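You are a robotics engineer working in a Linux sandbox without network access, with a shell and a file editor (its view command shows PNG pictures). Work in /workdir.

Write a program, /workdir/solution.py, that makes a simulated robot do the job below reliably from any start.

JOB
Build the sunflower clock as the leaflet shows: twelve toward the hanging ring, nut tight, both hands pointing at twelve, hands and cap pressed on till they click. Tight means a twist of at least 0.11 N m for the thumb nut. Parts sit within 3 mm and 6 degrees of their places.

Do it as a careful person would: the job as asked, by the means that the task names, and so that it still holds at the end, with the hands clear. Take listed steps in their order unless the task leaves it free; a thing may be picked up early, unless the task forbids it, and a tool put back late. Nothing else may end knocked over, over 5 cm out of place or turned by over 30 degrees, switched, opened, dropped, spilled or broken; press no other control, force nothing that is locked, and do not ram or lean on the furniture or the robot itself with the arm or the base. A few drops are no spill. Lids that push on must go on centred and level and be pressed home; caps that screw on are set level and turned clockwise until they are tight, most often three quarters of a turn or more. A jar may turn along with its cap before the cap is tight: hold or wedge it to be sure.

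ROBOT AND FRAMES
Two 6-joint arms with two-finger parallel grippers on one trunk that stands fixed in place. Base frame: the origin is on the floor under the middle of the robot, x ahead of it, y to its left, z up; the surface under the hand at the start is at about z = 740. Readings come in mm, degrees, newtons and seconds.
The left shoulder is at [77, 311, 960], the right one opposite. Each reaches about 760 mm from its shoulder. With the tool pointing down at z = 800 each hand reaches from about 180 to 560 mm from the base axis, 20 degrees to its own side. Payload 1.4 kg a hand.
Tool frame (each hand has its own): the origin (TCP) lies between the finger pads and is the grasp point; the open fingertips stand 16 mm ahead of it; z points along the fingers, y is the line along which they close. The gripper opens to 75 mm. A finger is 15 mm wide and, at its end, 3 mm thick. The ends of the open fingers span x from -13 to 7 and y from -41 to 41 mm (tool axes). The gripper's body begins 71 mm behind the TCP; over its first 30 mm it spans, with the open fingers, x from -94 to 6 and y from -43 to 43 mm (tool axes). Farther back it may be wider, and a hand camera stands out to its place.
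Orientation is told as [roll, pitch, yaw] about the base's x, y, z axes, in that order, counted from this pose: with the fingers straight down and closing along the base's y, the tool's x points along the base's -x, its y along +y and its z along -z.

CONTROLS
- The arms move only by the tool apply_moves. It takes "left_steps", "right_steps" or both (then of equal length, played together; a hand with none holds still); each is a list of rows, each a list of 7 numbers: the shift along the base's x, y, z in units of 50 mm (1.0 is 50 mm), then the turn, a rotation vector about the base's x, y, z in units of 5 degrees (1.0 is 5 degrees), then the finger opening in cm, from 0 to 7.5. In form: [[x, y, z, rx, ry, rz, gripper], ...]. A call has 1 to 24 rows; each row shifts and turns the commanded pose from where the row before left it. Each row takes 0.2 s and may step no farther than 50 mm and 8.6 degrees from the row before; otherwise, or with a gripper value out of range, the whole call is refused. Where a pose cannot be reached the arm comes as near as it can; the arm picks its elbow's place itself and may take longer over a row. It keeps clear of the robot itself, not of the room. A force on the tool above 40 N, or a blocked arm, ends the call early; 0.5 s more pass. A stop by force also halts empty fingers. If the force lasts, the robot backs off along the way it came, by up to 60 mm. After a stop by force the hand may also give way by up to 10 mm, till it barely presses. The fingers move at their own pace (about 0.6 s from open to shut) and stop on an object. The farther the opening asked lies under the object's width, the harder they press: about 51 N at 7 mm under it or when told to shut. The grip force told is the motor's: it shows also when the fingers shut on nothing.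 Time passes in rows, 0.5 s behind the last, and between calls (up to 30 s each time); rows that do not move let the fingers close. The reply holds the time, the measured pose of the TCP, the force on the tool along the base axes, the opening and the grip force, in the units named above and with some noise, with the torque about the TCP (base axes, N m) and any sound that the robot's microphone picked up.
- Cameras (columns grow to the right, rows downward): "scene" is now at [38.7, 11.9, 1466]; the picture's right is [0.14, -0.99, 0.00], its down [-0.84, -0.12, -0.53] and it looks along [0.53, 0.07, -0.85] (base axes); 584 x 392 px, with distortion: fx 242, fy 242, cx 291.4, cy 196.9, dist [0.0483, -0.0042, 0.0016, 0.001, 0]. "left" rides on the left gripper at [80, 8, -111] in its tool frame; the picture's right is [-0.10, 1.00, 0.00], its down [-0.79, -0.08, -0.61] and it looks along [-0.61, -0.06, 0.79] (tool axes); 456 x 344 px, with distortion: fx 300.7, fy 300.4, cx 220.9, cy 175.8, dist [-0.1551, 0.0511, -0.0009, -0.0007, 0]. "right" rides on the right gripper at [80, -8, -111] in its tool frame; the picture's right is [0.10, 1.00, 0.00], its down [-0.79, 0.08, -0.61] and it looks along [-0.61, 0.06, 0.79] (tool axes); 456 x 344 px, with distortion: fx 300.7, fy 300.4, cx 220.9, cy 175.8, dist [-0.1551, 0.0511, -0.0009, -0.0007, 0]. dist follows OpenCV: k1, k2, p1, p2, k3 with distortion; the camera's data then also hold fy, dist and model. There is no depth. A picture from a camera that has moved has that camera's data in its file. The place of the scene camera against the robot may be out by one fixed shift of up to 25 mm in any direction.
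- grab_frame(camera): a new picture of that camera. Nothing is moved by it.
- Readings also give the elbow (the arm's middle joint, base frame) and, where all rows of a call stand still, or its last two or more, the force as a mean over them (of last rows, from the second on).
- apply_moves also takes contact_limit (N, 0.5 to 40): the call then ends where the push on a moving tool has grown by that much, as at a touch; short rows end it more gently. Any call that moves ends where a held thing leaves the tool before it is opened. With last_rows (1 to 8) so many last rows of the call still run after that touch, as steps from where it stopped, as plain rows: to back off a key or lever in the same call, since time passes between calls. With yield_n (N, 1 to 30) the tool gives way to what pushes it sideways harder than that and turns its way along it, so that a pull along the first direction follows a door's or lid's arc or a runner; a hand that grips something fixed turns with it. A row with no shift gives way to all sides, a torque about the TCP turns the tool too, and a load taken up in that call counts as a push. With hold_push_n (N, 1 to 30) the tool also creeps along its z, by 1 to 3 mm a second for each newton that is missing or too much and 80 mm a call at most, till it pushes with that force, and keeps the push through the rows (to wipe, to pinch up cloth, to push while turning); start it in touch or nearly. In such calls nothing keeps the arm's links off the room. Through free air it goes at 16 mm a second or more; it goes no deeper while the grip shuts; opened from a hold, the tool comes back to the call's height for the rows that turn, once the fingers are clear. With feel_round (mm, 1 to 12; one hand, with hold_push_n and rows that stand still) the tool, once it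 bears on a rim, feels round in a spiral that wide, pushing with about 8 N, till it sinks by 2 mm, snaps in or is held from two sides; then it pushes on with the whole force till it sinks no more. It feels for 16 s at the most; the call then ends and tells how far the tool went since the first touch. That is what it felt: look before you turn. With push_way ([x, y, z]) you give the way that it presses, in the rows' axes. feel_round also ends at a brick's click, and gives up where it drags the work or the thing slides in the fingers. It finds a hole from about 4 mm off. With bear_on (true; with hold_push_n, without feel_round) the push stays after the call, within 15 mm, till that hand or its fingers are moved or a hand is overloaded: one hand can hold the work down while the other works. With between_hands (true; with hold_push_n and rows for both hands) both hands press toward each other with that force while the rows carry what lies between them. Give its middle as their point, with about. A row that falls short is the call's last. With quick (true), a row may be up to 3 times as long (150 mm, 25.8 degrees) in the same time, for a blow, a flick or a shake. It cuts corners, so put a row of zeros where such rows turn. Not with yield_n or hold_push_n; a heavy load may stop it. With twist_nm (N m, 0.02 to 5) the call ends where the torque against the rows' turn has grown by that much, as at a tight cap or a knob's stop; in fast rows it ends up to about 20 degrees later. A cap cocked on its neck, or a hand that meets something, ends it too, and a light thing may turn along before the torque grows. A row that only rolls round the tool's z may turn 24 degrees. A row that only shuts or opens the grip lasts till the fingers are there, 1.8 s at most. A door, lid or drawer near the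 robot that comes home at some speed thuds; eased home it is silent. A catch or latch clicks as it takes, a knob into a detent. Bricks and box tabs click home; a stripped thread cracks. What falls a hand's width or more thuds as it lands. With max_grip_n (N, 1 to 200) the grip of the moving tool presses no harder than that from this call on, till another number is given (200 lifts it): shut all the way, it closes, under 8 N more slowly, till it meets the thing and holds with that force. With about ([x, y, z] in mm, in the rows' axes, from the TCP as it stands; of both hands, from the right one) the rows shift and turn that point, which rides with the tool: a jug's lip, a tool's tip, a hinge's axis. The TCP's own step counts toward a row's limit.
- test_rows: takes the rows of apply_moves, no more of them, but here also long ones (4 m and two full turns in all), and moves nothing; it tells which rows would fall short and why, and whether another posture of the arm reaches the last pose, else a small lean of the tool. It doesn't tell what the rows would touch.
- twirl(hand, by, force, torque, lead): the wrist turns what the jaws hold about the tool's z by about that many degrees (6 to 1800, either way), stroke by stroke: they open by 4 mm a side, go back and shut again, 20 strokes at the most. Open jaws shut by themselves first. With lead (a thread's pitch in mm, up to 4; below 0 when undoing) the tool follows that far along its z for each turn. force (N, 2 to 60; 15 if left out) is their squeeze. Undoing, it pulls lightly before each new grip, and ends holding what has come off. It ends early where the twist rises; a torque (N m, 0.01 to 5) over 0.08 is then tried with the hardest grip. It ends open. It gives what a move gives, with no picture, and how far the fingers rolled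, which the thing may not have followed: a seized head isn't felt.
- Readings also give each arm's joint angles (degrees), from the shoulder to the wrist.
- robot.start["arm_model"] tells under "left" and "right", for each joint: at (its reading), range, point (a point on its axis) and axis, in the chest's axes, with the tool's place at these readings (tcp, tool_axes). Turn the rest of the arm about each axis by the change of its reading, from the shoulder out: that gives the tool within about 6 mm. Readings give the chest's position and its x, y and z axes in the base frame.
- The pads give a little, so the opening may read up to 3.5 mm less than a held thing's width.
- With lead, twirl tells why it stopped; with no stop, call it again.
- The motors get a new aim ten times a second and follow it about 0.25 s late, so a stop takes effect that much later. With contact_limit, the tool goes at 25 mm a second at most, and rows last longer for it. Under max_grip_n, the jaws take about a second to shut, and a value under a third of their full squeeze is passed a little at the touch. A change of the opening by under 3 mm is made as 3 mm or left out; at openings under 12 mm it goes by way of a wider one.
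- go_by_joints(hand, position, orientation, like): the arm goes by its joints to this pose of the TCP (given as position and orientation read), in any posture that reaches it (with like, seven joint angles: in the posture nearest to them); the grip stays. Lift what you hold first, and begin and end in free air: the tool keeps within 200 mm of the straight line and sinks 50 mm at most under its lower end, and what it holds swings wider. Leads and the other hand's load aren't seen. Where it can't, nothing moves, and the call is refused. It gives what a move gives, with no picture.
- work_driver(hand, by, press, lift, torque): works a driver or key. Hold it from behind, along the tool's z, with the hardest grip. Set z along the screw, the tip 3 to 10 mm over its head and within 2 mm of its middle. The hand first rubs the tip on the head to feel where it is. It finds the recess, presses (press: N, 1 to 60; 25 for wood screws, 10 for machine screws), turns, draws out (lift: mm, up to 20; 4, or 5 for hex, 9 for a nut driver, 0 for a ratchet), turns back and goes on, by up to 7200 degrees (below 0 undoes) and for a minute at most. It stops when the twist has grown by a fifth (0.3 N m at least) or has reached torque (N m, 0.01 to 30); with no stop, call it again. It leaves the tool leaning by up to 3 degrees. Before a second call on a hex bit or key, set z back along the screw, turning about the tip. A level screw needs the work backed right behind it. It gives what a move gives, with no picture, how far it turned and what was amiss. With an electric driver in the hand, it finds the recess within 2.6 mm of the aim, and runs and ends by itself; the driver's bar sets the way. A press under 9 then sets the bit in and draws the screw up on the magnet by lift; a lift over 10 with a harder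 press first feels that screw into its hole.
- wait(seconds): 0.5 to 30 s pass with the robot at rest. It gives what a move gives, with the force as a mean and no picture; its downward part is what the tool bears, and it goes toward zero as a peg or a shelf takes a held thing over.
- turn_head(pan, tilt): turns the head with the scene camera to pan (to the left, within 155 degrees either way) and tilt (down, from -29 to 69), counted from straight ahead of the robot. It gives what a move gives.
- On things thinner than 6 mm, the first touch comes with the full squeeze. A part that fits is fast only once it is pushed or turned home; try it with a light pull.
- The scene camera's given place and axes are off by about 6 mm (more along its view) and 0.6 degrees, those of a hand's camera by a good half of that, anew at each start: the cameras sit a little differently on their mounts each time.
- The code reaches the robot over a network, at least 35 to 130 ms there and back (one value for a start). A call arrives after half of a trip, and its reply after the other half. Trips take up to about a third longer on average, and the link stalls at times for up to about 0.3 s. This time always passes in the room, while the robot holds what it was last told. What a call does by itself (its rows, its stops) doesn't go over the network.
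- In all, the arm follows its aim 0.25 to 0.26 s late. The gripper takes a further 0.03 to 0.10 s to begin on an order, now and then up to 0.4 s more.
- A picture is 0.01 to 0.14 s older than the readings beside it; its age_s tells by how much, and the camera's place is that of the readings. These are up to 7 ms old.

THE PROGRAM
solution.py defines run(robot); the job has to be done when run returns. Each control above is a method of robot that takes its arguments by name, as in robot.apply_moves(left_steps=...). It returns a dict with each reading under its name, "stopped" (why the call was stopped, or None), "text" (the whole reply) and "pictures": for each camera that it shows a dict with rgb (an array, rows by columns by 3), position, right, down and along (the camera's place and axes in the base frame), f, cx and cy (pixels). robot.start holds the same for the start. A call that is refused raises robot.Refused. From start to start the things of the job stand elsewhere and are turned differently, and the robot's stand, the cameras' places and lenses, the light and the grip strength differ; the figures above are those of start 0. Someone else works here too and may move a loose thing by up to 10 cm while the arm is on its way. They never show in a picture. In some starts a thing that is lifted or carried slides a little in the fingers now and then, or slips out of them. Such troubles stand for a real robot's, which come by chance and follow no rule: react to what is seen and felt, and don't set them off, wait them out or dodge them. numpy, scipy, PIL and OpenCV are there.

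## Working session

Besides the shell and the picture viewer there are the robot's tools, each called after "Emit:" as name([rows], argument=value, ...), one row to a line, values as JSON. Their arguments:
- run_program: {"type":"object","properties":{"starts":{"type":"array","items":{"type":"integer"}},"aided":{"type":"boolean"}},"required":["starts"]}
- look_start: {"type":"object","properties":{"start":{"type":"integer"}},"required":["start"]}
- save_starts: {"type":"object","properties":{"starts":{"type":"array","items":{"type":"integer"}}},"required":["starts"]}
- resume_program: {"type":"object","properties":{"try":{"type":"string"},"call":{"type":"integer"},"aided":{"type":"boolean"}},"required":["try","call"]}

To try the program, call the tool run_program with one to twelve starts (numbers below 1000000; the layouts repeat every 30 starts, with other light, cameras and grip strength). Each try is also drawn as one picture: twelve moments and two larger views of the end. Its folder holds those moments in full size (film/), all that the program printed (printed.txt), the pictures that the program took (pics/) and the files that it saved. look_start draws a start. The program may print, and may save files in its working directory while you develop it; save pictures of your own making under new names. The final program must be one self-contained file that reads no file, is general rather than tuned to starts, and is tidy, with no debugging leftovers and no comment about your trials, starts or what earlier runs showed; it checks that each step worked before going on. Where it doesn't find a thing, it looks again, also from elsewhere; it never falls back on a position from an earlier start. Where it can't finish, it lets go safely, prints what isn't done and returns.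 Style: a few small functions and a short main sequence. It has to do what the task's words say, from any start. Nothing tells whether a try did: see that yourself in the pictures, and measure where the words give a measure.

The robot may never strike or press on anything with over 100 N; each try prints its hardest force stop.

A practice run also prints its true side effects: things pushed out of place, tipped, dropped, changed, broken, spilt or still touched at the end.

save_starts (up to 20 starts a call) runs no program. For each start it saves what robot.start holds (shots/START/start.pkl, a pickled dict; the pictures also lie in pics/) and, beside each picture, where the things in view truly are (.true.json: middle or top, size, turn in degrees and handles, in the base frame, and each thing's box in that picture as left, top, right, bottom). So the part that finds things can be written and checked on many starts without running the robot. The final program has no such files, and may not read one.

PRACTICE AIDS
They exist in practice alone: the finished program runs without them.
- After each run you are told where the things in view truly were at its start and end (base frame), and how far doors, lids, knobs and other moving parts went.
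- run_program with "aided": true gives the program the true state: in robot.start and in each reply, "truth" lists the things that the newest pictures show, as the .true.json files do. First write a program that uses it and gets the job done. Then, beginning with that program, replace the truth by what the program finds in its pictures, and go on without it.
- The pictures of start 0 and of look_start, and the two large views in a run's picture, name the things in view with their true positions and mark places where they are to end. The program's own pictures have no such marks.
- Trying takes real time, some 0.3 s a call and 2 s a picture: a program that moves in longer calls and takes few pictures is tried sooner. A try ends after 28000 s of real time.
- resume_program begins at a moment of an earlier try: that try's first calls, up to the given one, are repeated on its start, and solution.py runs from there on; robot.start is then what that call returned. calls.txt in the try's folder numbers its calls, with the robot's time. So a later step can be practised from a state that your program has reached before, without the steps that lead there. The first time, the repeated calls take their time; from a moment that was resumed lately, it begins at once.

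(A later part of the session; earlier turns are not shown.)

```bash
cd /workdir; cat src/e_bench*
```

```text
# ---------------------------------------------------------------- knowing where things are

LOOSE = FACE, PETAL, HOUR, MINUTE, CAP, NUT
ASKEW = 40, 40, 30, 8, 8, 10  # how far a thing may seem out of place before an arm's errors are known


class Thing:
    def __init__(self, part, pose):
        self.part, self.pose = part, pose


class Relief:
    """The heights of what stands on the table, each widened a little, or much."""

    def __init__(self, things):
        heights = np.full((900, 500), TABLE, np.float32)
        solids = [carry(pose, points) for shape, pose in things for _, points in shape.solids]
        for points in sorted(solids, key=lambda points: points[:, 2].max()):
            cv2.fillConvexPoly(heights, cv2.convexHull(np.int32(points[:, :2] / 2 + (0.5, 450.5))), points[:, 2].max())
        self.maps = {wide: cv2.dilate(heights, np.ones((wide + 1,) * 2)) for wide in (2, 12)}

    def under(self, points, wide=2):
        x, y = np.clip(points[:, :2] / 2 + (0.5, 450.5), 0, (499, 899)).astype(int).T
        return self.maps[wide][y, x]

    def resting(self, part, pose):
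        """The height at which a part would lie at a place, and how far its pose may differ from that."""
        rim = carry(pose, part.shape.marks[::4, :3])
        heights = self.under(np.vstack([rim + shift for shift in box((-4, 4), (-4, 4), [0])]))
        low, high = np.percentile(np.where(heights > CRUISE, TABLE, heights), (0, 95))
        if part is BACK:
            return STAR, (5, 5, 2, 0.5, 0.5, 10)
        return (low + high) / 2, (5, 5, 3, 0.7, 0.7, 10) if high - low < 1 else (5, 5, 5, 8, 8, 10)


class Bench:
    """The arms, and what is known of the things on the table."""

    def __init__(self, robot):
        self.robot, self.arms = robot, [Arm(robot, side) for side in SIDES]
        self.tray, self.clock = None, Thing(BACK, None)
        self.loose, self.mounted = [], []  # mounted things have their poses in the clock's axes
        self.gone = []  # things that were not where they seemed to be
        self.way, self.failed_ways = None, []  # the last way of gripping that was planned, and those that went wrong
        self.scene_shift, self.state = np.zeros(3), None
        self.doubt = np.diag(np.square([0.4, 0.7, 0.7, 4, 2.5, 2.5, 3, 3, 4] * 2 + [30] * 3))  # see learn_errors

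    def things(self, but=None):
        """The (shape, pose) pairs of the parts."""
        held = {arm.held: arm.pose @ arm.hold for arm in self.arms if arm.held}
        parts = [(thing, held.get(thing, thing.pose)) for thing in (self.clock, *self.loose)]
        parts += [(thing, self.clock.pose @ thing.pose) for thing in self.mounted]
        return [(thing.part.shape, pose) for thing, pose in parts if thing is not but]

    def relief(self, but=None):
        return Relief([(TRAY, self.tray), (ROUND_TRAY, self.tray), (STAND, np.eye(4)), *self.things(but)])

    def missing(self, part):
        return (8 if part is PETAL else 1) - sum(thing.part.name == part.name for thing in self.loose + self.mounted)

    def find(self, part):
        """The loose things of a kind."""
        for _ in range(2):
            if found := [thing for thing in self.loose if thing.part.name == part.name]:
                return found
            self.gather()
        raise Missed(f"the {part.name} was not found")

    def give_up(self, thing, why):
        """Forgets a thing, so that it will be searched for anew."""
        if thing in self.loose:
            self.loose.remove(thing)
            self.gone.append(thing)
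        raise Missed(f"the {thing.part.name} {why}")

    def is_on(self, part):
        return sum(thing.part is part for thing in self.mounted) == (8 if part is PETAL else 1)

    @property
    def work_spot(self):
        """A place on the board where both hands reach the pin, and the left one the farthest slots."""
        return np.array([self.tray[0, 3] - 113, 45, STAR])

    def nearest_arm(self, thing):
        return min(self.arms, key=lambda arm: norm(thing.pose[:3, 3] - shoulder(arm.side)))

    def use(self, arm):
        for other in self.arms:
            if other is not arm:
                other.park()

    def spot_clock(self, view, middle, half, step, slack):
        """Searches a picture for the clock, by its face once that is on, else by its hub."""
        part, seat = (FACE, FACE_SEAT) if self.is_on(FACE) else (BACK, np.eye(4))
        height = STAR + seat[2, 3]
        found = spot(view, part, np.r_[middle[:2], height], half, step, 1, lambda _: (height, slack))
        if not found:
            raise Missed("the clock was not seen")
        return found[0].pose @ inv(seat), found[0].score

    def overview(self):
        """A picture of the whole table, and the middle and half the size of what is to be searched in it."""
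        self.use(None)
        picture = self.robot.grab_frame(camera="scene")["pictures"]["scene"]
        view = View(picture, white_balance(picture), frame(self.scene_shift) @ camera_pose(picture))
        _, guess = next(search(view, TRAY, "grey", range(-12, 13, 3), np.array([550, 50, BOARD]), (330, 700), 8))
        tray, share = fit(view, TRAY, guess, (40, 40, 15, 0.2, 0.2, 1), (20, 12, 8, 5, 3, 2, 2))
        if share < 0.35:
            raise Missed("the board was not seen")
        self.tray = level(tray, BOARD)
        view.pose = self.tray @ inv(tray) @ view.pose
        return view, carry(self.tray, (-65, 0, 0)), (320, 570), 2.5

    def find_clock(self):
        """Looks for the clock and its hanging ring with the head."""
        view, *field = self.overview()
        clock, score = self.spot_clock(view, *field, (5, 5, 2, 0.1, 0.1, 10))
        if score < 0.3:
            raise Missed("the clock was not seen")
        self.clock.pose = toward_ring(view, clock if self.clock.pose is None else turned_like(clock, self.clock.pose))

    def survey(self, view, *field):
        """Searches a picture for the parts whose places aren't known."""
        own = view.things
        for part in filter(self.missing, LOOSE):
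            view.things = [*own, (ROUND_TRAY, self.tray), *self.things()]
            for seen in spot(view, part, *field, self.missing(part) + 2, functools.partial(self.relief().resting, part)):
                known = [thing.pose for thing in self.gone + self.loose if thing.part.name == part.name]
                if seen.score > 0.4 and self.missing(part) and all(apart(seen.pose, pose) > 20 for pose in known):
                    self.loose.append(Thing(seen.part, seen.pose))

    def gather(self):
        """Looks for missing parts with the head, and then with the hands from all round."""
        self.survey(*self.overview())
        for arm, swing in itertools.product(self.arms, (-40, -5, 25)):
            if any(map(self.missing, LOOSE)):
                base = frame(shoulder(arm.side), swing * SIDES[arm.side])
                self.use(arm)
                arm.travel(base @ frame((300, 0, 0), pitch=0) @ FLIP)
                self.survey(arm.look(), carry(base, (470, 0, BOARD - base[2, 3])), (330, 330), 1.8)
        self.gone = []

    def face_clock(self, arm, back, height, turn, pitch):
        """Brings a hand to where its camera sees the clock."""
        place = self.clock.pose[:3, 3]
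        self.use(arm)
        arm.opening = 75
        arm.travel(frame((*place[:2], height), bearing(place - shoulder(arm.side)) + turn)
                   @ frame((-back, 0, 0), pitch=pitch) @ FLIP)

    def calibrate(self):
        """Finds the arms' errors from views of the clock, and then the scene camera's."""
        self.robot.turn_head(pan=5, tilt=58)
        self.find_clock()
        for arm in self.arms:
            arm.find_fingers()
            for stand in ((260, 990, 0, -15), (150, 930, 40, -14), (90, 890, 0, -20), (150, 900, -40, -26)):
                self.face_clock(arm, *stand)
                self.sight_clock(arm, ASKEW)
                self.learn_errors(arm, moved=False)
        true = self.clock.pose
        self.find_clock()
        self.scene_shift[:2] += (true - self.clock.pose)[:2, 3]
        self.find_clock()
        self.gather()

    def sight_clock(self, arm, slack=(10, 10, 5, 0.7, 0.7, 10)):
        """Looks where the clock is, and searches round that place if it isn't there."""
        view, last = arm.look(), self.clock.pose
        own = view.things

        def match(guess, *reaches):
            self.clock.pose = guess
            view.things = own + self.things(but=self.clock)
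            return fit(view, BACK_SHAPE, guess, slack, *reaches)

        pose, share = match(last)
        if share < 0.65:
            view.things = own
            found = self.spot_clock(view, last[:3, 3], (250, 250), 2, slack)[0]
            if not self.is_on(FACE):
                found = turned_like(found, last)
            guesses = [found] + [swung(last, view.eye, found[:3, 3]) @ frame(yaw=yaw) for yaw in (0, -10, 10)]
            pose, share = max([(pose, share), *map(match, guesses[:4 if slack is ASKEW else 1])], key=second)
        if self.is_on(FACE):  # little of the back shows, so the face's rim has to lead the way to the pin
            self.clock.pose = pose
            view.things = own + [thing for thing in self.things() if thing[0] is not FACE_SHAPE]
            face = fit(view, FACE_SHAPE, pose @ FACE_SEAT, (*slack[:5], 0.1))[0]
            pose, share = match(face @ inv(FACE_SEAT), (4, 3, 2, 2))
        self.clock.pose = pose if share > 0.5 else last
        if share <= 0.5:
            raise Missed("the clock is not where it was")

    def read_dial(self, arm):
        """Tells by the numerals how the clock is turned."""
        face, match = toward_twelve(arm.look(self.things()[1:]), self.clock.pose @ FACE_SEAT)
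        if match < 0.3:
            raise Missed("the numerals were not seen")
        self.clock.pose = turned_like(self.clock.pose, face)

    def learn_errors(self, arm, moved=True):
        """The clock, as just seen, lies level at a known height; a Kalman filter draws the arms' errors from that."""
        seen, own = inv(arm.pose) @ self.clock.pose, np.arange(9) + 9 * self.arms.index(arm)

        def miss(x):
            return gap(frame((x[18], x[19], STAR), x[20]), arm.pose_at(arm.joints, x[own]) @ seen)

        if self.state is None or moved:
            self.state = np.r_[self.arms[0].errors, self.arms[1].errors, self.clock.pose[:2, 3],
                               heading(self.clock.pose)]
        slopes = rates(miss, self.state)
        for moved in (moved, True):
            doubt = self.doubt + np.diag(np.square([0.05] * 18 + [50.0 * moved] * 3))
            weights = inv(slopes @ doubt @ slopes.T + np.diag(np.square([1.5] * 3 + [0.3] * 3)))
            if miss(self.state) @ weights @ miss(self.state) < 40:
                break
        gain, before = doubt @ slopes.T @ weights, self.state
        for _ in range(3):
            self.state = before - gain @ (miss(self.state) - slopes @ (self.state - before))
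        self.doubt = doubt - gain @ slopes @ doubt
        self.arms[0].errors, self.arms[1].errors = self.state[:9], self.state[9:18]
        self.clock.pose = arm.pose @ seen

    def sight_hold(self, arm, slack=(1, 0.5, 1, 0.5, 1, 1)):
        """Looks how the held part sits in the hand, where it may slide and turn between the pads."""
        pose, share = fit_round(arm.look(self.things(but=arm.held)), arm.held.part.shape, arm.pose @ arm.hold, slack,
                                inv(arm.hold) @ frame(TIP - (0, 0, 5)))
        if share < 0.22:
            raise Missed(f"the {arm.held.part.name} is not in the hand")
        arm.hold = inv(arm.pose) @ pose

    def sight(self, arm, thing):
        """Makes sure of a thing's pose from close by."""
        if thing is self.clock:
            return self.sight_clock(arm)
        pose, share = fit_round(arm.look(self.things(but=thing)), thing.part.shape, thing.pose, (4, 4, 2, 0.7, 0.7, 3))
        if share < 0.5:
            raise Missed(f"the {thing.part.name} is not where it was")
        thing.pose = pose

    def locate(self, arm, thing):
        """Looks closely for a thing round its last place."""
        if thing is self.clock:
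            self.sight_clock(arm)
            if self.is_on(FACE):
                self.read_dial(arm)
            return self.learn_errors(arm)
        view, part = arm.look(self.things(but=thing)), thing.part if thing.part.upright else CAP
        resting = functools.partial(self.relief(but=thing).resting, part)
        found = spot(view, part, thing.pose[:3, 3], (130, 130), 1.5, 3, resting)
        for reaches in (4, 3, 2, 2), (12, 8, 5, 3, 2):
            found.append(closer_look(view, part, thing.pose, resting(thing.pose)[1], reaches))
        seen = max(found, key=lambda seen: seen.score - apart(seen.pose, thing.pose) / 300)
        if seen.score < 0.5:
            self.give_up(thing, "is not where it was")
        thing.pose, thing.part = seen.pose, seen.part


# ---------------------------------------------------------------- choosing grips

ROOM = 7  # between an open finger and the part
PITCHES = (-10, 3, -16, -24, -33, -40, 16, 28, 37)
BODY = np.vstack([box(range(-94, 11, 20), range(-48, 49, 16), [-68]), box((58, 80, 102), (-30, -10, 10, 30), (-89, -133)),
                  box((-85, -5), (-40, 40), (-160, -240))])
Plan = namedtuple("Plan", "arm tool target kind")


def grip(part, turn, pitch, along=0):
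    """The tool's pose in a part's axes, with the fingertips' lowest edge at the part's hold, or along from it."""
    return frame(part.hold + np.array([along, 0, abs(pitch) * 0.07]), turn, pitch) @ FLIP @ frame(-TIP)


def strain(relief, arm, tool, opening, rise=0):
    """How awkward a tool pose is; infinite if it, or a rise above it, is out of reach or something is in the way."""
    top = raised(tool, rise)
    if norm(tool[:3, 3] - shoulder(arm.side)) > 790 or (margin := joint_margin(q := joints_for(arm.side, top))) < 0:
        return np.inf
    if (margin := min(margin, joint_margin(arm.joints_at(top)))) < 0:
        return np.inf
    tips, body = carry(tool, fingers(opening).marks[::5, :3]), carry(tool, BODY)
    sunk = (relief.under(tips) - tips[:, 2]).max()
    if sunk > 6 or (relief.under(body, 12) - body[:, 2]).max() > -6:
        return np.inf
    return 10 / (margin + 3) + max(sunk, 0) / 3 + abs(tilt(tool @ FLIP) - 10) / 15 + abs(q[5]) / 300


def holds(relief, part, poses, ways, rise=0):
    """For each (arm, turn, pitch, along) that can hold a part at one of some poses: the least strain, and the pose."""
    best = {}
    for way in ways:
        tool = grip(part, *way[1:])
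        costs = [strain(relief, way[0], pose @ tool, part.width + 2 * ROOM, rise) for pose in poses]
        if min(costs, default=np.inf) < np.inf:
            best[way] = min(costs), poses[np.argmin(costs)]
    return best


def alike(part, pose):
    """The poses of a part that can't be told from one pose."""
    return [pose @ frame(yaw=yaw) for yaw in (ALL_ROUND if len(part.turns) == 1 else [0])]


def spare_places(bench, relief, thing):
    """Free, flat places for a thing, clear of the clock's way to the work spot; the nearest come first."""
    radius = thing.part.shape.radius
    way = np.linspace(bench.clock.pose[:2, 3], bench.work_spot[:2], 8)
    disc = lathe(*[(r, 0) for r in np.linspace(3, max(radius + 6, 35), 6)], sides=30)
    places = []
    for place in box(range(250, 600, 15), bench.tray[1, 3] + np.arange(-450, 451, 15), [0]):
        heights = relief.under(place + disc)
        if np.ptp(heights) < 1 and heights[0] < BOARD + 1 and norm(way - place[:2], axis=1).min() > 155 + radius:
            places.append(place + (0, 0, heights[0]))

    def awkward(place):
        return norm(place - thing.pose[:3, 3]) / 3 + max(60, min(abs(norm(place - shoulder(s)) - 480) for s in SIDES))

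    chosen = []
    for place in sorted(places, key=awkward):
        if all(norm(place - other) > 50 for other in chosen):
            chosen.append(place)
    return chosen


def plan(bench, thing, goal, aside=False):
    """How to take a thing to its goal, or else to a place from which it can be taken there."""
    part, relief = thing.part, bench.relief(but=thing)
    ways = list(itertools.product(bench.arms, part.turns, PITCHES if part.upright else (-34, -22, 45)))
    takes = holds(relief, part, alike(part, thing.pose), ways)
    if part is PETAL and not takes:
        takes = holds(relief, part, [thing.pose], [(*way, along) for way in ways for along in (12, -18, -46)])
    if part.upright:
        ways = [way for way in ways if abs(way[2]) < part.lean]
        sets = holds(relief, part, alike(part, goal), ways, part.entries[0][0] + 5)
    else:
        place = spare_places(bench, relief, thing)[0] + (0, 0, 8)
        sets = holds(relief, part, [frame(place, yaw, -75) @ frame((0, 0, -7)) for yaw in ALL_ROUND], ways)

    def best(first, then):
        costs = [(way, first[way][0] + then[way][0] + bench.failed_ways.count(way)) for way in first if way in then]
        return min(costs, key=second, default=(None, 50))

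    if not sets and not aside:
        raise Missed(f"the place for the {part.name} is out of reach")
    way, target = best(takes, sets)[0], None
    if way and not aside and tilt(thing.pose) < 6:
        target = sets[way][1]
    elif takes and part is not BACK:
        least = np.inf
        for rank, place in enumerate(spare_places(bench, relief, thing)):
            for yaw in range(0, 360, 30) if len(part.turns) > 1 else [0]:
                there = holds(relief, part, alike(part, frame(place, yaw)), {**takes, **sets})
                (one, cost), more = best(takes, there), best(there, sets)[1]
                if one and cost + more + rank / 8 < least:
                    way, target, least = one, there[one][1], cost + more + rank / 8
            if least < 3 + rank:
                break
    if target is None:
        return plan_drag(bench, thing)
    thing.pose, bench.way = takes[way][1], way
    return Plan(way[0], thing.pose @ grip(part, *way[1:]), target, "set" if apart(target, goal) < 1 else "move")


def shove(shape, tips, way):
    """Yields, for every 20 mm that each of some fingertips goes one way, the pose it has shoved a flat shape into.

    The tips and the way are complex numbers in the shape's axes.
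    """
    rim, places, turns = shape.marks[:, :2] @ (1, 1j), 0 * tips, 0 * tips.real
    for length in range(2, 162, 2):
        spins = np.exp(1j * turns)
        own = (tips + length * way - places) / spins
        near = rim[abs(own[:, None] - rim).argmin(1)]
        normal = np.exp(1j * np.angle(near - own))
        push = normal * np.exp(1j * np.clip(np.angle(way / spins / normal), -0.4, 0.4))
        turn = (near.conj() * push).imag / (0.7 * rim.var())
        amount = np.maximum(4 - abs(near - own), 0) / ((push + 1j * turn * near) / normal).real
        places, turns = places + amount * push * spins, turns + amount * turn
        if length % 20 == 0:
            yield length, [frame((z.real, z.imag, 0), np.degrees(angle)) for z, angle in zip(places, turns)]


def lanes(arm, thing, relief):
    """Ways to shove a thing, the best first: the cost, a frame at the thing's rim with x along the way, how far."""
    marks, flat = thing.part.shape.marks[:, :3], level(thing.pose, 0)
    rim = carry(thing.pose, marks)
    floor = BOARD if np.percentile((rim - marks)[:, 2], 75) > (TABLE + BOARD) / 2 else TABLE
    handle, base = (-20 * (thing.part is PETAL), 0, 0), lathe((25, 0), sides=8)

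    def awkward(pose):
        far = norm((carry(pose, handle) - shoulder(arm.side))[:2]) - 470
        return (max(far, 290 - pose[0, 3], 0) + 40 * (relief.under(carry(pose, base)).min() < floor)
                + 30 * (relief.under(carry(pose, marks[::4]), 12).max() > floor))

    found = []
    for yaw in range(0, 360, 15):
        lane, cost = frame((*flat[:2, 3], floor), yaw), 0
        x, y, _ = carry(inv(lane), rim).T
        tips = np.array([x[abs(y - aside) < 5].min() - 5 + 1j * aside for aside in np.arange(y.min(), y.max(), 4)])
        way = np.exp(1j * np.radians(yaw - heading(flat)))
        for length, moves in shove(thing.part.shape, tips * way, way):
            cost += 1 + 4 * max(relief.under(rim + length * lane[:3, 0]).max() - floor, 0)
            ends = np.convolve([awkward(flat @ move) for move in (np.eye(4), *moves, np.eye(4))], [1 / 3] * 3, "valid")
            found += [(cost + end, lane @ frame((tip.real, tip.imag, 0)), length)
                      for end, tip, move in zip(ends, tips, moves) if norm(move[:2, 3]) > 20]
    return sorted(found, key=itemgetter(0))


def plan_drag(bench, thing):
    """How to shove a thing that can't be gripped to a better place, with the shut fingers' tips behind it."""
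    arm, relief = bench.nearest_arm(thing), bench.relief(but=thing)

    @functools.cache
    def poke(turn, *point):
        tools = [frame(point, bearing(point - shoulder(arm.side)), pitch) @ frame(yaw=turn) @ FLIP @ frame(-TIP)
                 for pitch in (37, 25, 0, -15, -25, -33, -40, -46, -51, -55)]
        return min(((tool, strain(relief, arm, tool, 0)) for tool in tools), key=second)

    best, least = None, np.inf
    for (cost, lane, length), room, turn in itertools.product(lanes(arm, thing, relief), (14, 8, 3), (0, 90, -90)):
        own = cost / 12 + 6 / room
        if own < least:
            start, first = poke(turn, *carry(lane, (-room, 0, 0)))
            if own + first < least:
                end, then = poke(turn, *carry(lane, (length, 0, 0)))
                if own + first + then / 4 < least:
                    best, least = Plan(arm, start, end, "drag"), own + first + then / 4
    return best or bench.give_up(thing, "is out of reach")
```

```bash
cd /workdir; cat src/f_steps*
```

```text
# ---------------------------------------------------------------- handling

HOVER, TRIES, TIGHT = 60, 8, 0.14
PECKS = [(0, 0), (0, 0), (1, 0), (-1, 0), (0, 1), (0, -1), (1.5, 1.5), (-1.5, -1.5), (1.5, -1.5), (-1.5, 1.5)]


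def close_in(bench, thing, goal, aside=False):
    """Hovers over a thing and looks at it closely, till the plan for it holds good."""
    step = plan(bench, thing, goal, aside)
    for tries in range(4):
        pose, part, arm, tool = thing.pose, thing.part, step.arm, step.tool
        bench.use(arm)
        arm.opening = 75
        arm.travel(frame((*(pose - tool)[:2, 3], 15)) @ tool @ frame((0, 0, -HOVER)))
        bench.locate(arm, thing)
        if tries and thing.part is part and apart(pose, thing.pose) < 8:
            thing.pose = pose
            return step
        step = plan(bench, thing, goal, aside)
        if step.arm is arm and abs(gap(tool, step.tool)).max() < 40:
            return step
    raise Missed(f"no grip on the {thing.part.name} was found")


def pick(bench, thing, arm, tool):
    """Grips a thing, with the fingertips down on what it lies on."""
    part, hold = thing.part, inv(thing.pose) @ tool
    arm.opening = part.width + 2 * ROOM
    arm.slide(raised(tool, 22))
    bench.sight(arm, thing)
    place = carry(thing.pose @ hold, TIP)
    arm.settle(TIP, place + (0, 0, 0 if part is BACK else 6))
    if part is not BACK:
        arm.touch_down()
    if (carry(arm.pose, TIP) - place)[2] > 6:
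        raise Missed(f"the fingers did not get down beside the {part.name}")
    arm.set_opening(0)
    if not 11 < arm.width < part.width + 3:
        raise Missed(f"the {part.name} was not caught")
    arm.held, arm.hold = thing, inv(arm.pose) @ thing.pose


def let_go(arm, rise=30):
    if arm.held:
        arm.held.pose, arm.held = arm.pose @ arm.hold, None
    arm.set_opening(min(arm.width + 2 * ROOM, 75))
    arm.slide(raised(arm.pose, rise))


def lift(bench, thing, arm, tool):
    pick(bench, thing, arm, tool)
    tips = carry(arm.pose, box((-2, 6), [0], [16]))
    guess = arm.pose @ arm.hold
    guess[2, 3] = tips[:, 2].min() - thing.part.hold[2]
    arm.hold = inv(arm.pose) @ guess
    bench.sight_hold(arm, (3, 3, 0.5, 0.5, 1, 10))
    arm.slide(raised(arm.pose, 15))


def set_down(arm, pose):
    tool = pose @ inv(arm.hold)
    arm.travel(raised(tool, 12))
    arm.slide(raised(tool, -6), 8, learn=False)
    let_go(arm)


def drag(thing, arm, start, end):
    """Shoves a thing along with the shut fingers, whose tips bear lightly on the ground."""
    arm.opening = 0
    arm.slide(raised(start, 25))
    arm.slide(raised(start, -6), 8, learn=False)
    arm.follow(arm.line(raised(start, -12), raised(end, -15), 10), learn=False)
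    arm.slide(raised(arm.pose, 30))
    thing.pose = frame(0.7 * (end - start)[:3, 3] * (1, 1, 0)) @ level(thing.pose, carry(end, TIP)[2])


def fetch(bench, thing, goal, aside=False):
    """Takes a thing into a hand that can bring it to its goal, or else only moves it out of the way."""
    for _ in range(7):
        step = close_in(bench, thing, goal, aside)
        if step.kind == "drag":
            drag(thing, *step[:3])
            continue
        lift(bench, thing, step.arm, step.tool)
        if step.kind == "set":
            return step.arm, inv(goal) @ step.target
        set_down(step.arm, step.target)
        thing.pose = level(thing.pose, thing.pose[2, 3])
        if aside:
            return None
    raise Missed(f"the {thing.part.name} can't be brought to its place")


def shift_clock(bench, goal):
    """Slides the clock back over the board by its boss."""
    step = close_in(bench, bench.clock, goal)
    if step.kind != "set":
        raise Missed("the clock back is out of reach")
    pick(bench, bench.clock, step.arm, step.tool)
    aim = end = goal @ inv(step.arm.hold)
    for _ in range(3):
        step.arm.slide(aim, 15, learn=False)
        if apart(step.arm.pose, end) < 6:
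            break
        aim = frame((end - step.arm.pose)[:3, 3] * (1, 1, 0)) @ aim
    step.arm.push(0)
    let_go(step.arm, HOVER)
    bench.sight_clock(step.arm)


def lower(bench, arm, seat, point, entry, tolerance):
    """Lowers the held part by eye, in small steps, and tells whether it got in at a height over its seat."""
    waits = 6
    for _ in range(30):
        bench.sight_clock(arm)
        goal, pose = bench.clock.pose @ seat, arm.pose @ arm.hold
        shift, turn = carry(goal, point) - carry(pose, point), wrap(heading(goal) - heading(pose))
        clear, turn = -shift[2] - entry, turn * (abs(turn) > 0.8 and len(arm.held.part.turns) > 1)
        if norm(shift[:2]) > 20:
            raise Missed("the clock has moved")
        if clear < -2.5 or arm.bears:
            return clear < -2.5
        drop = np.clip(clear * 0.6, 2, 10)
        if clear < 2.5 and waits and (norm(shift[:2]) > tolerance or turn):
            waits, drop = waits - 1, 0
        arm.edge(carry(arm.hold, point), np.r_[shift[:2], -drop], turn)
    return False


def over(bench, arm, seat, height):
    """The tool's pose with the held part at a height over its seat."""
    entry = arm.held.part.entries[-1][0]
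    return arm.above(raised(bench.clock.pose @ seat, entry) @ inv(arm.hold), height - entry, arm.hold[:3, 3])


def approach(bench, arm, seat):
    """Brings the held part over its seat, and looks at both."""
    arm.travel(over(bench, arm, seat, arm.held.part.entries[0][0] + 22))
    bench.sight_hold(arm)
    bench.locate(arm, bench.clock)
    arm.slide(over(bench, arm, seat, arm.held.part.entries[0][0] + 12))


def insert(bench, arm, seat, entries, point=ORIGIN):
    """Threads a point of the held part through the first entry, pecking round if need be, and leads it on down."""
    for peck in PECKS:
        if lower(bench, arm, seat @ frame((*peck, 0)), point, *entries[0]):
            for entry in entries[1:]:
                lower(bench, arm, seat, point, *entry)
            return
        arm.slide(over(bench, arm, seat, entries[0][0] + 5))
    raise Missed(f"the {arm.held.part.name} did not go in")


def is_seated(bench, arm, thing, seat):
    """Whether a hand's camera sees a part at its seat on the clock."""
    view, goal = arm.look(bench.things(but=thing)), bench.clock.pose @ seat
    pose, share = fit_round(view, thing.part.shape, goal, (5, 5, 2, 3, 3, 5))
    miss = gap(goal, toward_twelve(view, pose)[0] if thing.part is FACE else pose)
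    least = 0.2 if thing.part is NUT else 0.4  # brass may glare
    return share > least and norm(miss[:3] + (0.4 * (thing.part is PETAL), 0, 0)) < 2.6 and norm(miss[3:]) < 5


def mount(bench, arm, seat):
    """Lets go of the held part on its seat. One that only lies there gets a second look."""
    thing = arm.held
    let_go(arm, 45)
    if thing.part is PETAL or thing.part is FACE:
        bench.sight_clock(arm)
        if not is_seated(bench, arm, thing, seat):
            raise Missed(f"the {thing.part.name} does not sit right")
    bench.loose.remove(thing)
    thing.pose = seat
    bench.mounted.append(thing)


def strays(bench):
    """Looks at the clock with one hand after the other, and tells which parts are not at their seats."""
    doubtful = [thing for thing in bench.mounted if thing.part is not NUT]
    for arm in bench.arms:
        if doubtful:
            bench.face_clock(arm, 150, 940, 0, -12)
            bench.sight_clock(arm)
            doubtful = [thing for thing in doubtful if not is_seated(bench, arm, thing, thing.pose)]
    return doubtful


def stroke(bench, arm, start, end, height):
    """Turns the hand round the clock's axis at a height over the nut's seat; at 0 it faces away from the shoulder."""
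    middle = carry(bench.clock.pose @ NUT_SEAT, (0, 0, height))
    turns = np.linspace(start, end, int(abs(end - start) / 8.1) + 2)[1:] + bearing(middle - shoulder(arm.side))
    arm.follow([arm.joints_at(frame(middle, turn) @ grip(NUT, 0, -10)) for turn in turns], learn=False)


def free_hand(bench, arm):
    """Puts back what a hand holds, and forgets the place of what it has lost."""
    thing = arm.held
    if thing in bench.loose and arm.width > 5:
        arm.slide(raised(arm.pose, max(CRUISE - arm.pose[2, 3], 5)), 10)
        set_down(arm, thing.pose)
    elif thing in bench.loose:
        bench.loose.remove(thing)
    let_go(arm, np.clip(CRUISE - arm.pose[2, 3], 5, 45))


def attempt(bench, step, *details):
    """Tries a step till it works; after each miss it clears up, and prefers another grip."""
    bench.failed_ways = []
    for tries in range(TRIES):
        try:
            if tries:
                for arm in bench.arms:
                    free_hand(bench, arm)
                if bench.clock.pose is not None and any(map(bench.missing, LOOSE)):
                    bench.gather()
            return step(bench, *details)
        except Missed as trouble:
            print(f"Missed: {trouble}.")
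            bench.failed_ways.append(bench.way)
    raise Missed(f"gave up after {TRIES} tries")


# ---------------------------------------------------------------- the steps

def free_slot(bench, petal, clock):
    """The next free slot for the hand nearest to a petal: each hand works round its own side toward the robot."""
    side = SIDES[bench.nearest_arm(petal).side]

    def merit(slot):
        room = min(apart(bench.clock.pose @ slot, pose) for _, pose in bench.things(but=petal))
        return min(room, 40), -(side * (heading(clock @ slot) + 45) % 360)

    return max((slot for slot in SLOTS if all(thing.pose is not slot for thing in bench.mounted)), key=merit)


def centre_clock(bench):
    """Brings the clock back to where both hands reach it."""
    goal = frame(bench.work_spot, 45 * round(heading(bench.clock.pose) / 45))
    way = np.linspace(bench.clock.pose[:2, 3], goal[:2, 3], 6)
    if apart(bench.clock.pose, goal) < 18:
        return
    for thing in bench.loose:
        distances = norm(carry(thing.pose, thing.part.shape.points)[:, None, :2] - way, axis=2).min(0)
        room = 150 if thing.pose[0, 3] > 280 else 250  # near the stand, the hand has to lean toward the clock
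        if distances[-1] < room or distances.min() < 100:
            place = goal @ free_slot(bench, thing, goal) if thing.part is PETAL else raised(goal, 10)
            fetch(bench, thing, place, aside=True)
    for _ in range(3):
        if apart(bench.clock.pose, goal) > 10:
            shift_clock(bench, goal)


def set_petal(bench):
    def rank(thing):
        distance = apart(thing.pose, bench.clock.pose)
        side = bench.nearest_arm(thing).side
        return distance > 150, side == "left", apart(thing.pose, frame(shoulder(side)))

    centre_clock(bench)
    petal = min(bench.find(PETAL), key=rank)
    slot = free_slot(bench, petal, bench.clock.pose)
    arm, _ = fetch(bench, petal, bench.clock.pose @ slot)
    approach(bench, arm, slot)
    insert(bench, arm, slot, PETAL.entries, np.array([-37.0, 0, 0]))
    mount(bench, arm, slot)


def set_petals(bench):
    """Sets petals till all eight are seen in their slots."""
    for _ in range(3):
        while not bench.is_on(PETAL):
            attempt(bench, set_petal)
        for petal in attempt(bench, strays):
            bench.mounted.remove(petal)
            bench.loose.append(Thing(PETAL, bench.clock.pose @ petal.pose))
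        if bench.is_on(PETAL):
            return
    raise Missed("the petals do not stay in their slots")


def slip_over(bench, arm, seat):
    """Lowers the held face over the pin, which it hides, and tells whether it went down."""
    arm.slide(over(bench, arm, seat, 70))
    for height in (62, 52, 42, 32, 25):
        arm.settle(arm.hold[:3, 3], carry(bench.clock.pose @ seat, (0, 0, height)), 1.5)
        if arm.bears:
            return False
    return True


def set_face(bench):
    """The face hides the clock till it is well down, so the hand looks at the pin before it fetches the face."""
    face = bench.find(FACE)[0]
    arm = bench.nearest_arm(face)
    bench.face_clock(arm, 0, STAR + 80, 0, -10)
    bench.locate(arm, bench.clock)
    arm, _ = fetch(bench, face, bench.clock.pose @ FACE_SEAT)
    arm.travel(over(bench, arm, FACE_SEAT, 78))
    bench.sight_hold(arm)
    if not any(slip_over(bench, arm, FACE_SEAT @ frame(3 * np.r_[peck, 0])) for peck in PECKS[1:]):
        raise Missed("the face did not go over the pin")
    insert(bench, arm, FACE_SEAT, FACE.entries[1:])
    arm.slide(raised(arm.pose, (over(bench, arm, FACE_SEAT, -3) - arm.pose)[2, 3]), 6, learn=False)
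    mount(bench, arm, FACE_SEAT)


def set_nut(bench):
    arm, turn = fetch(bench, bench.find(NUT)[0], bench.clock.pose @ NUT_SEAT)
    seat = NUT_SEAT @ turn
    approach(bench, arm, seat)
    insert(bench, arm, seat, NUT.entries)
    mount(bench, arm, NUT_SEAT)


def grip_nut(bench, arm):
    """Shuts the fingers on the nut, with their tips clear of the face's collar under it."""
    seat = bench.clock.pose @ NUT_SEAT
    for _ in range(6):
        arm.settle(TIP, carry(seat, (0, 0, 2.5)), 2)
        if carry(inv(seat) @ arm.pose, TIP)[2] > 1:
            arm.set_opening(22)
            if 24 < arm.width < 31:
                return
            arm.set_opening(46)
        arm.slide(raised(arm.pose, 6))
    bench.mounted.pop()
    raise Missed("the nut is not on the pin")


def tighten_nut(bench, arm):
    """Turns the nut clockwise, stroke by stroke, till the twist stays well over that of the empty hand."""
    idle, twists, middle = [], [0], (bench.clock.pose @ NUT_SEAT)[:3, 3]
    start = frame(middle, bearing(middle - shoulder(arm.side)) - 90) @ grip(NUT, 0, -10)
    bench.use(arm)
    arm.opening = 46
    arm.travel(raised(start, 52))
    bench.locate(arm, bench.clock)
    arm.slide(raised(start, 10), 10)
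    for _ in range(22):
        stroke(bench, arm, -90, 100, 6)
        idle.append(-arm.twist)
        arm.renew_aim()
        bench.sight_clock(arm)
        grip_nut(bench, arm)
        for turn in range(100, -90, -32):
            stroke(bench, arm, turn, turn - 32, -3)
            twists.append(arm.twist - np.median(idle))
            if min(twists[-2:]) > TIGHT or twists[-1] > 2 * TIGHT:
                return let_go(arm, 45)
        arm.set_opening(46)
    raise Missed("the nut did not get tight")


def screw_on_nut(bench):
    if not bench.is_on(NUT):
        set_nut(bench)
    arm = bench.nearest_arm(bench.clock)
    tighten_nut(bench, arm)
    bench.locate(arm, bench.clock)
    if not is_seated(bench, arm, bench.mounted[-1], NUT_SEAT):
        raise Missed("the nut is not down on the face")


def press_on(bench, part, seat):
    """Sets a hand or the cap on the pin, and presses it till it clicks."""
    arm, turn = fetch(bench, bench.find(part)[0], bench.clock.pose @ seat)
    seat = seat @ turn
    approach(bench, arm, seat)
    arm.clicked = False
    insert(bench, arm, seat, part.entries)
    for force in (4, 8, 12, 16, 20, 24):
        if not arm.clicked:
            arm.push(force)
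    if not arm.clicked:
        arm.press(30)
    arm.push(0)
    if not arm.clicked:
        raise Missed(f"the {part.name} did not click")
    mount(bench, arm, seat)


def run(robot):
    bench = Bench(robot)
    try:
        attempt(bench, Bench.calibrate)
        set_petals(bench)
        attempt(bench, Bench.find_clock)
        attempt(bench, set_face)
        attempt(bench, screw_on_nut)
        for part, seat in ((HOUR, HOUR_SEAT), (MINUTE, MINUTE_SEAT), (CAP, CAP_SEAT)):
            attempt(bench, press_on, part, seat)
        if wrong := attempt(bench, strays):
            raise Missed("not seen in place: " + ", ".join(thing.part.name for thing in wrong))
        print("The clock is built.")
    except Missed as trouble:
        print(f"Not done: {trouble}. On the clock: {[thing.part.name for thing in bench.mounted]}.")
    for arm in bench.arms:
        with contextlib.suppress(Missed):
            free_hand(bench, arm)
            arm.park()
```

```bash
cd /workdir/dev; cat build.py traces.py shim.py say.sh hi.sh
```

```text
"""build.py lib|dev|final|<name> [try call]   (resume from the last mark at that call)"""
import sys,glob,pickle,base64,zlib
mode=sys.argv[1]
src=''.join(open(f).read() for f in sorted(glob.glob('/workdir/src/*.py')))
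shim=open('/workdir/dev/shim.py').read()
open('/workdir/dev/lib.py','w').write(src+shim)
if mode=='lib': sys.exit()
if mode!='final':
    src+='\n'+shim
    if mode!='dev': src+='\n'+open(f'/workdir/dev/{mode}.py').read()
    src+='\n'+open('/workdir/dev/traces.py').read()
    if len(sys.argv)>2:
        d=(glob.glob(f'/workdir/runs/{sys.argv[2]}') or glob.glob(f'/workdir/runs/{sys.argv[2]}*'))[0]
        marks=[m for m in pickle.load(open(d+'/log.pkl','rb'))['marks'] if m[0]==int(sys.argv[3])]
        print('resume',d,[m[1] for m in marks])
        src+=f"\nRESUME = zlib.decompress(base64.b64decode({base64.b64encode(zlib.compress(marks[-1][2]))!r}))\n"
open('/workdir/solution.py','w').write(src)
compile(src,'solution.py','exec')

ret = lambda r, pre, *a, **k: say("  ->", brief(r))
for _n in "centre_clock set_petal set_face set_nut tighten_nut press_on shift_clock fetch set_down drag approach insert lift free_hand".split():
    trace(None, _n)
trace(None, "close_in", ret, before=False, mark=False)
trace(None, "mount")
trace(None, "is_seated", lambda r, pre, b, arm, th, seat: say("  seated", r, th.part.name, gap(b.clock.pose @ seat, FITS[-1]["pose"]), "share", NOW["share"], true_gap(th, b, seat)), before=False, mark=False)
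trace(None, "strays")
trace(None, "stroke", lambda r, pre, b, arm, a, e, h: say("   stroke", e, "tw", arm.twist, "Tz", arm.torque, "lag", arm.aim - arm.joints, "w", arm.width, "F", arm.force, "grip", NOW["reply"].get(arm.side + "_finger_force"), "tip", carry(inv(b.clock.pose) @ arm.pose, TIP), "head", heading(b.clock.pose), [(t["centre"], t["yaw"], t["tilt"]) for t in NOW["truth"] if t["name"] == "thumb nut"]), before=False, mark=False)
trace(Arm, "push", lambda r, pre, arm, f, *a: say("   push", f, arm.clicked, "z", arm.held and (arm.pose @ arm.hold)[2, 3] - STAR, "lag", arm.aim - arm.joints, "F", arm.force), before=False, mark=False)
trace(Arm, "press", lambda r, pre, arm, f, *a: say("   press", f, arm.clicked, "z", arm.held and (arm.pose @ arm.hold)[2, 3] - STAR, "F", arm.force), before=False, mark=False)
trace(Bench, "read_dial", lambda r, pre, b, arm: say("  dial", r, "clock", pp(b.clock.pose)), before=False, mark=False)
trace(Bench, "gather")
trace(Bench, "find_clock", lambda r, pre, b: say("  found clock", pp(b.clock.pose), true_near(b.clock, b.clock.pose)), before=False, mark=False)
_follow = Arm.follow
def follow_(arm, path, rest=1, learn=True):
    _follow(arm, path, rest, learn)
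    if arm.opening == 0 and not arm.held:
        say("   poke tip", carry(arm.pose, TIP), "aimed", carry(arm.pose_at(path[-1], arm.errors), TIP), "F", arm.force)
Arm.follow = follow_
_tighten = tighten_nut
def tighten_nut(b, arm):
    NOW["quiet"] = 1
    try:
        return _tighten(b, arm)
    finally:
        NOW["quiet"] = 0
trace(None, "pick", lambda r, pre, b, th, arm, tool: say("  picked at", carry(inv(th.pose) @ arm.pose, TIP), "w", arm.width, "F", arm.force), before=False, mark=False)
trace(Bench, "sight_clock", lambda r, pre, b, arm, *a, **k: NOW.get("quiet") or say("  clock", pp(b.clock.pose), "d", gap(pre["clock"], b.clock.pose), "tilt", tilt(b.clock.pose), "share", NOW["share"], true_near(b.clock, b.clock.pose)), before=False, mark=False)
trace(Bench, "learn_errors", lambda r, pre, b, arm, *a, **k: say("  errors", arm.errors, "clock", pp(b.clock.pose), "tilt", tilt(b.clock.pose)), before=False, mark=False)
trace(Bench, "sight", lambda r, pre, b, arm, th: say("  sight", brief(th), NOW["share"]), before=False, mark=False)
_lower = lower
def lower(*a, **k):
    NOW["quiet"] = 1
    try:
        r = _lower(*a, **k)
        say("  lower ->", r)
        return r
    finally:
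        NOW["quiet"] = 0
trace(Bench, "sight_hold", lambda r, pre, b, arm, *a, **k: say("  hold", np.r_[arm.hold[:3, 3]], "d", gap(pre["holds"][b.arms.index(arm)], arm.hold), "share", NOW["share"], "at", pp(arm.pose @ arm.hold), "tilt", tilt(arm.pose @ arm.hold), true_near(arm.held, arm.pose @ arm.hold)), before=False, mark=False)
trace(Bench, "locate", lambda r, pre, b, arm, th: say("  located", brief(th), "tilt", tilt(th.pose), true_near(th, th.pose)), before=False, mark=False)
trace(Bench, "survey", lambda r, pre, b, *a: say("survey missing", [p.name for p in LOOSE if b.missing(p)], "tray", pp(b.tray), "clock", pp(b.clock.pose), *[brief(t) for t in b.loose]), before=False, mark=False)
trace(Arm, "find_fingers", lambda r, pre, arm: say("  mount", gap(arm.told_mount, arm.mount), NOW["share"]), before=False, mark=False)
trace(Arm, "edge", lambda r, pre, arm, point, shift, turn=0: say("     edge", np.array2string(shift, precision=2), turn * 1.0, "z", carry(arm.pose, point)[2] - STAR, "sh", NOW["share"], "lag", arm.aim - arm.joints, "F", arm.force), before=False, mark=False)
_run = run


def run(robot):
    robot = Spy(robot)
    t0 = time.time()
    try:
        if "main" in globals():
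            main(restore(RESUME, robot) if RESUME else Bench(robot))
        else:
            if RESUME:
                Bench.__init__ = lambda self, robot: (vars(self).update(vars(restore(RESUME, robot))), NOW.update(bench=self))[0]
                Bench.calibrate = lambda self: None
                for n, done in (("set_petals", FACE), ("set_face", FACE), ("screw_on_nut", HOUR), ("centre_clock", FACE)):
                    globals()[n] = lambda b, f=globals()[n], done=done: b.is_on(done) or f(b)
                Bench.find_clock = lambda b, f=Bench.find_clock: b.is_on(FACE) or f(b)
                globals()["press_on"] = lambda b, part, seat, f=press_on: b.is_on(part) or f(b, part, seat)
            _run(robot)
    except Exception:
        say(traceback.format_exc())
        print(traceback.format_exc()[-700:])
    finally:
        if NOW["bench"] and NOW["bench"].clock.pose is not None:
            MARKS.append((NOW["n"], "end", state(NOW["bench"])))
        dump()
        print("calls", NOW["n"], "sim", NOW["t"], "real", round(time.time() - t0), "cpu", round(time.process_time()))


# ---------------------------------------------------------------- development shim
import pickle, time, os, traceback, base64, zlib
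np.set_printoptions(precision=1, suppress=True, linewidth=200)
LOG, FITS, MARKS = [], [], []
NOW = {"t": 0.0, "n": 0, "pic": 0, "truth": [], "bench": None, "loud": True}
ALL_PARTS = {p.name: p for p in (BACK, PETAL, FACE, NUT, HOUR, MINUTE, CAP)}
ALL_PARTS.update(side=CAP_ON_SIDE, top=CAP_ON_TOP)
part_key = lambda p: next(k for k, v in ALL_PARTS.items() if v is p)
RESUME = None
TRUE_NAMES = {"petal": "wooden petal", "face": "seed face", "cap": "end cap"}


def shape_name(shape):
    for k, v in globals().items():
        if v is shape:
            return k
    for w in range(-3, 80):
        if fingers(w) is shape:
            return f"fingers({w})"


class Spy:
    def __init__(self, robot):
        self.real, self.start, self.Refused = robot, robot.start, robot.Refused

    def __getattr__(self, name):
        if name.startswith("__") or name == "real":

        def call(**kw):
            r = getattr(self.real, name)(**kw)
            NOW["n"] += 1
            NOW["t"] = r.get("t", NOW["t"])
            NOW["reply"] = r
            if r.get("pictures"):
                NOW["pic"] = NOW["n"]
                NOW["truth"] = r.get("truth", [])
            b = NOW["bench"]
            LOG.append((NOW["n"], name, kw, {k: v for k, v in r.items() if k != "pictures"},
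                        b and [(a.aim.copy(), a.errors.copy()) for a in b.arms]))
            extra = [l for l in r["text"].split("\n") if l and not l.startswith(("left_", "right_", "chest", "head", "t:")) and "joints allow" not in l and "stops so far" not in l]
            if extra and name != "grab_frame":
                say("   >>", name, " | ".join(extra)[:300])
            return r
        return call


def say(*a):
    line = " ".join(str(x) for x in [f"[{NOW['n']} {NOW['t']:.0f}s]", *[round(float(x), 2) if isinstance(x, (float, np.floating)) else x for x in a]])
    with open("say.txt", "a") as f:
        f.write(line + "\n")


def pp(P):
    return np.r_[P[:3, 3], heading(P)]


def true_near(thing, pose):
    t = [t for t in NOW["truth"] if t["name"] == TRUE_NAMES.get(thing.part.name, thing.part.name)]
    if not t:
        return ""
    t = min(t, key=lambda t: norm(np.array(t["centre"]) - pose[:3, 3]))
    return f"true {t['centre']} {t['yaw']} tilt {t['tilt']}"


def true_gap(thing, b, seat):
    """true offset of the part's middle from where the seat would put it, in the seat's axes"""
    c = [t for t in NOW["truth"] if t["name"] == "clock back"]
    t = [t for t in NOW["truth"] if t["name"] == TRUE_NAMES.get(thing.part.name, thing.part.name)]
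    if not c or not t:
        return ""
    goal = frame((*c[0]["centre"][:2], STAR), c[0]["yaw"] + 90) @ frame((-12, 0, 0)) @ seat
    t = min(t, key=lambda t: norm(np.array(t["centre"]) - goal[:3, 3]))
    mid = (thing.part.shape.points.max(0) + thing.part.shape.points.min(0)) / 2
    return f"TRUE {carry(inv(goal), t['centre']) - mid} yaw {wrap(t['yaw'] + (0 if thing.part is PETAL else 90) - heading(goal)):.0f} tilt {t['tilt']}"


def state(b):
    things = [b.clock, *b.loose, *b.mounted]
    idx = lambda t: ([i for i, u in enumerate(things) if u is t] + [None])[0]
    return pickle.dumps(dict(
        bench={k: v for k, v in vars(b).items() if k not in ("robot", "arms", "clock", "loose", "mounted", "gone", "way", "failed_ways")},
        things=[{**vars(t), "part": part_key(t.part)} for t in things], nloose=len(b.loose),
        arms=[{**{k: v for k, v in vars(a).items() if k not in ("robot", "picture")}, "held": idx(a.held)} for a in b.arms], n=NOW["n"], t=NOW["t"]))


def restore(blob, robot):
    d = pickle.loads(blob)
    b = Bench.__new__(Bench)
    vars(b).update(d["bench"], robot=robot, gone=[], way=None, failed_ways=[])
    things = []
    for t in d["things"]:
        th = Thing(ALL_PARTS[t["part"]], t["pose"])
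        vars(th).update({k: v for k, v in t.items() if k != "part"})
        things.append(th)
    b.clock, b.loose, b.mounted = things[0], things[1:1 + d["nloose"]], things[1 + d["nloose"]:]
    for t in b.mounted:
        t.pose = next((s for s in SLOTS if np.allclose(s, t.pose)), t.pose)
    b.arms = []
    for a in d["arms"]:
        arm = Arm.__new__(Arm)
        vars(arm).update(a, robot=robot, picture=None, held=None if a["held"] is None else things[a["held"]])
        b.arms.append(arm)
    NOW["n"], NOW["t"], NOW["bench"] = d["n"], d["t"], b
    return b


def dump():
    pickle.dump(dict(log=LOG, fits=FITS, marks=MARKS), open("log.pkl", "wb"))


def brief(x):
    if isinstance(x, Thing):
        return f"{part_key(x.part)}{pp(x.pose)}"
    if isinstance(x, Arm):
        return x.side[0].upper()
    if isinstance(x, Part):
        return x.name
    if isinstance(x, Plan):
        return f"{x.kind} {x.arm.side[0].upper()} tool{pp(x.tool @ FLIP)} lean {tilt(x.tool @ FLIP):.0f} to{pp(x.target)}"
    if isinstance(x, np.ndarray):
        return str(pp(x) if x.shape == (4, 4) else x)
    if isinstance(x, (tuple, list)):
        return "(" + " ".join(brief(y) for y in x) + ")"
    if isinstance(x, (float, np.floating)):
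        return f"{x:.2f}"
    if isinstance(x, Bench) or callable(x):
        return ""
    return str(x)


def trace(owner, name, after=None, before=True, mark=True):
    ns = globals() if owner is None else None
    f = ns.get(name) if ns else getattr(owner, name, None)
    if f is None:
        return

    @functools.wraps(f)
    def g(*a, **k):
        if mark and NOW["bench"] and NOW["bench"].clock.pose is not None:
            MARKS.append((NOW["n"], name, state(NOW["bench"])))
        if before:
            say(name, *[brief(x) for x in a])
        pre = NOW["bench"] and dict(clock=NOW["bench"].clock.pose, holds=[x.hold for x in NOW["bench"].arms])
        try:
            r = f(*a, **k)
        except Missed as e:
            if not getattr(e, "told", 0):
                say("  MISSED in", name, e)
                e.told = 1
            raise
        if after:
            after(r, pre, *a, **k)
        return r
    if ns:
        ns[name] = g
    else:
        setattr(owner, name, g)


_fit = fit


def fit(view, shape, guess, slack, reaches=(12, 8, 5, 3, 2, 2), axes=np.eye(4), first_step=np.zeros(3)):
    pose, share = _fit(view, shape, guess, slack, reaches, axes, first_step)
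    views = [view]
    FITS.append(dict(n=NOW["pic"], views=[(getattr(v, "number", None), v.pose.copy(), [(shape_name(s), p.copy()) for s, p in v.things]) for v in views],
                     shape=shape_name(shape), guess=guess.copy(), slack=slack, reaches=reaches, axes=axes, pose=pose, share=share))
    NOW["share"] = share
    return pose, share


_fit_round = fit_round


def fit_round(*a, **k):
    r = _fit_round(*a, **k)
    NOW["share"] = r[1]
    FITS.append({**next(f for f in FITS[::-1] if f["pose"] is r[0]), "chosen": 1})
    return r


_view = View.__init__


def _view_init(self, *a, **k):
    _view(self, *a, **k)
    self.number = NOW["pic"]


View.__init__ = _view_init
_bench = Bench.__init__


def _bench_init(self, robot):
    _bench(self, robot)
    NOW["bench"] = self


Bench.__init__ = _bench_init
#!/bin/bash
# say.sh try [from-call] [width] [to-call]
d=/workdir/runs/$1; [ -d $d ] || d=$(ls -d /workdir/runs/$1* | head -1)
awk -v n=${2:-0} -v m=${4:-999999} '/^\[/{k=substr($1,2)+0} k>=n && k<=m' $d/say.txt | cut -c1-${3:-200}
#!/bin/bash
# hi.sh try [from] [to] [width]: the main lines only
./say.sh $1 ${2:-0} ${4:-170} ${3:-999999} | grep -v "  edge\|  errors\|\]   clock \|  sight \|  hold \|lower ->\|\] insert\|\] approach\|\] lift\|\] mount\|  mount \|\] set_down\|picked at\|\] fetch\|\] free_hand\|   stroke\|   push"
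```

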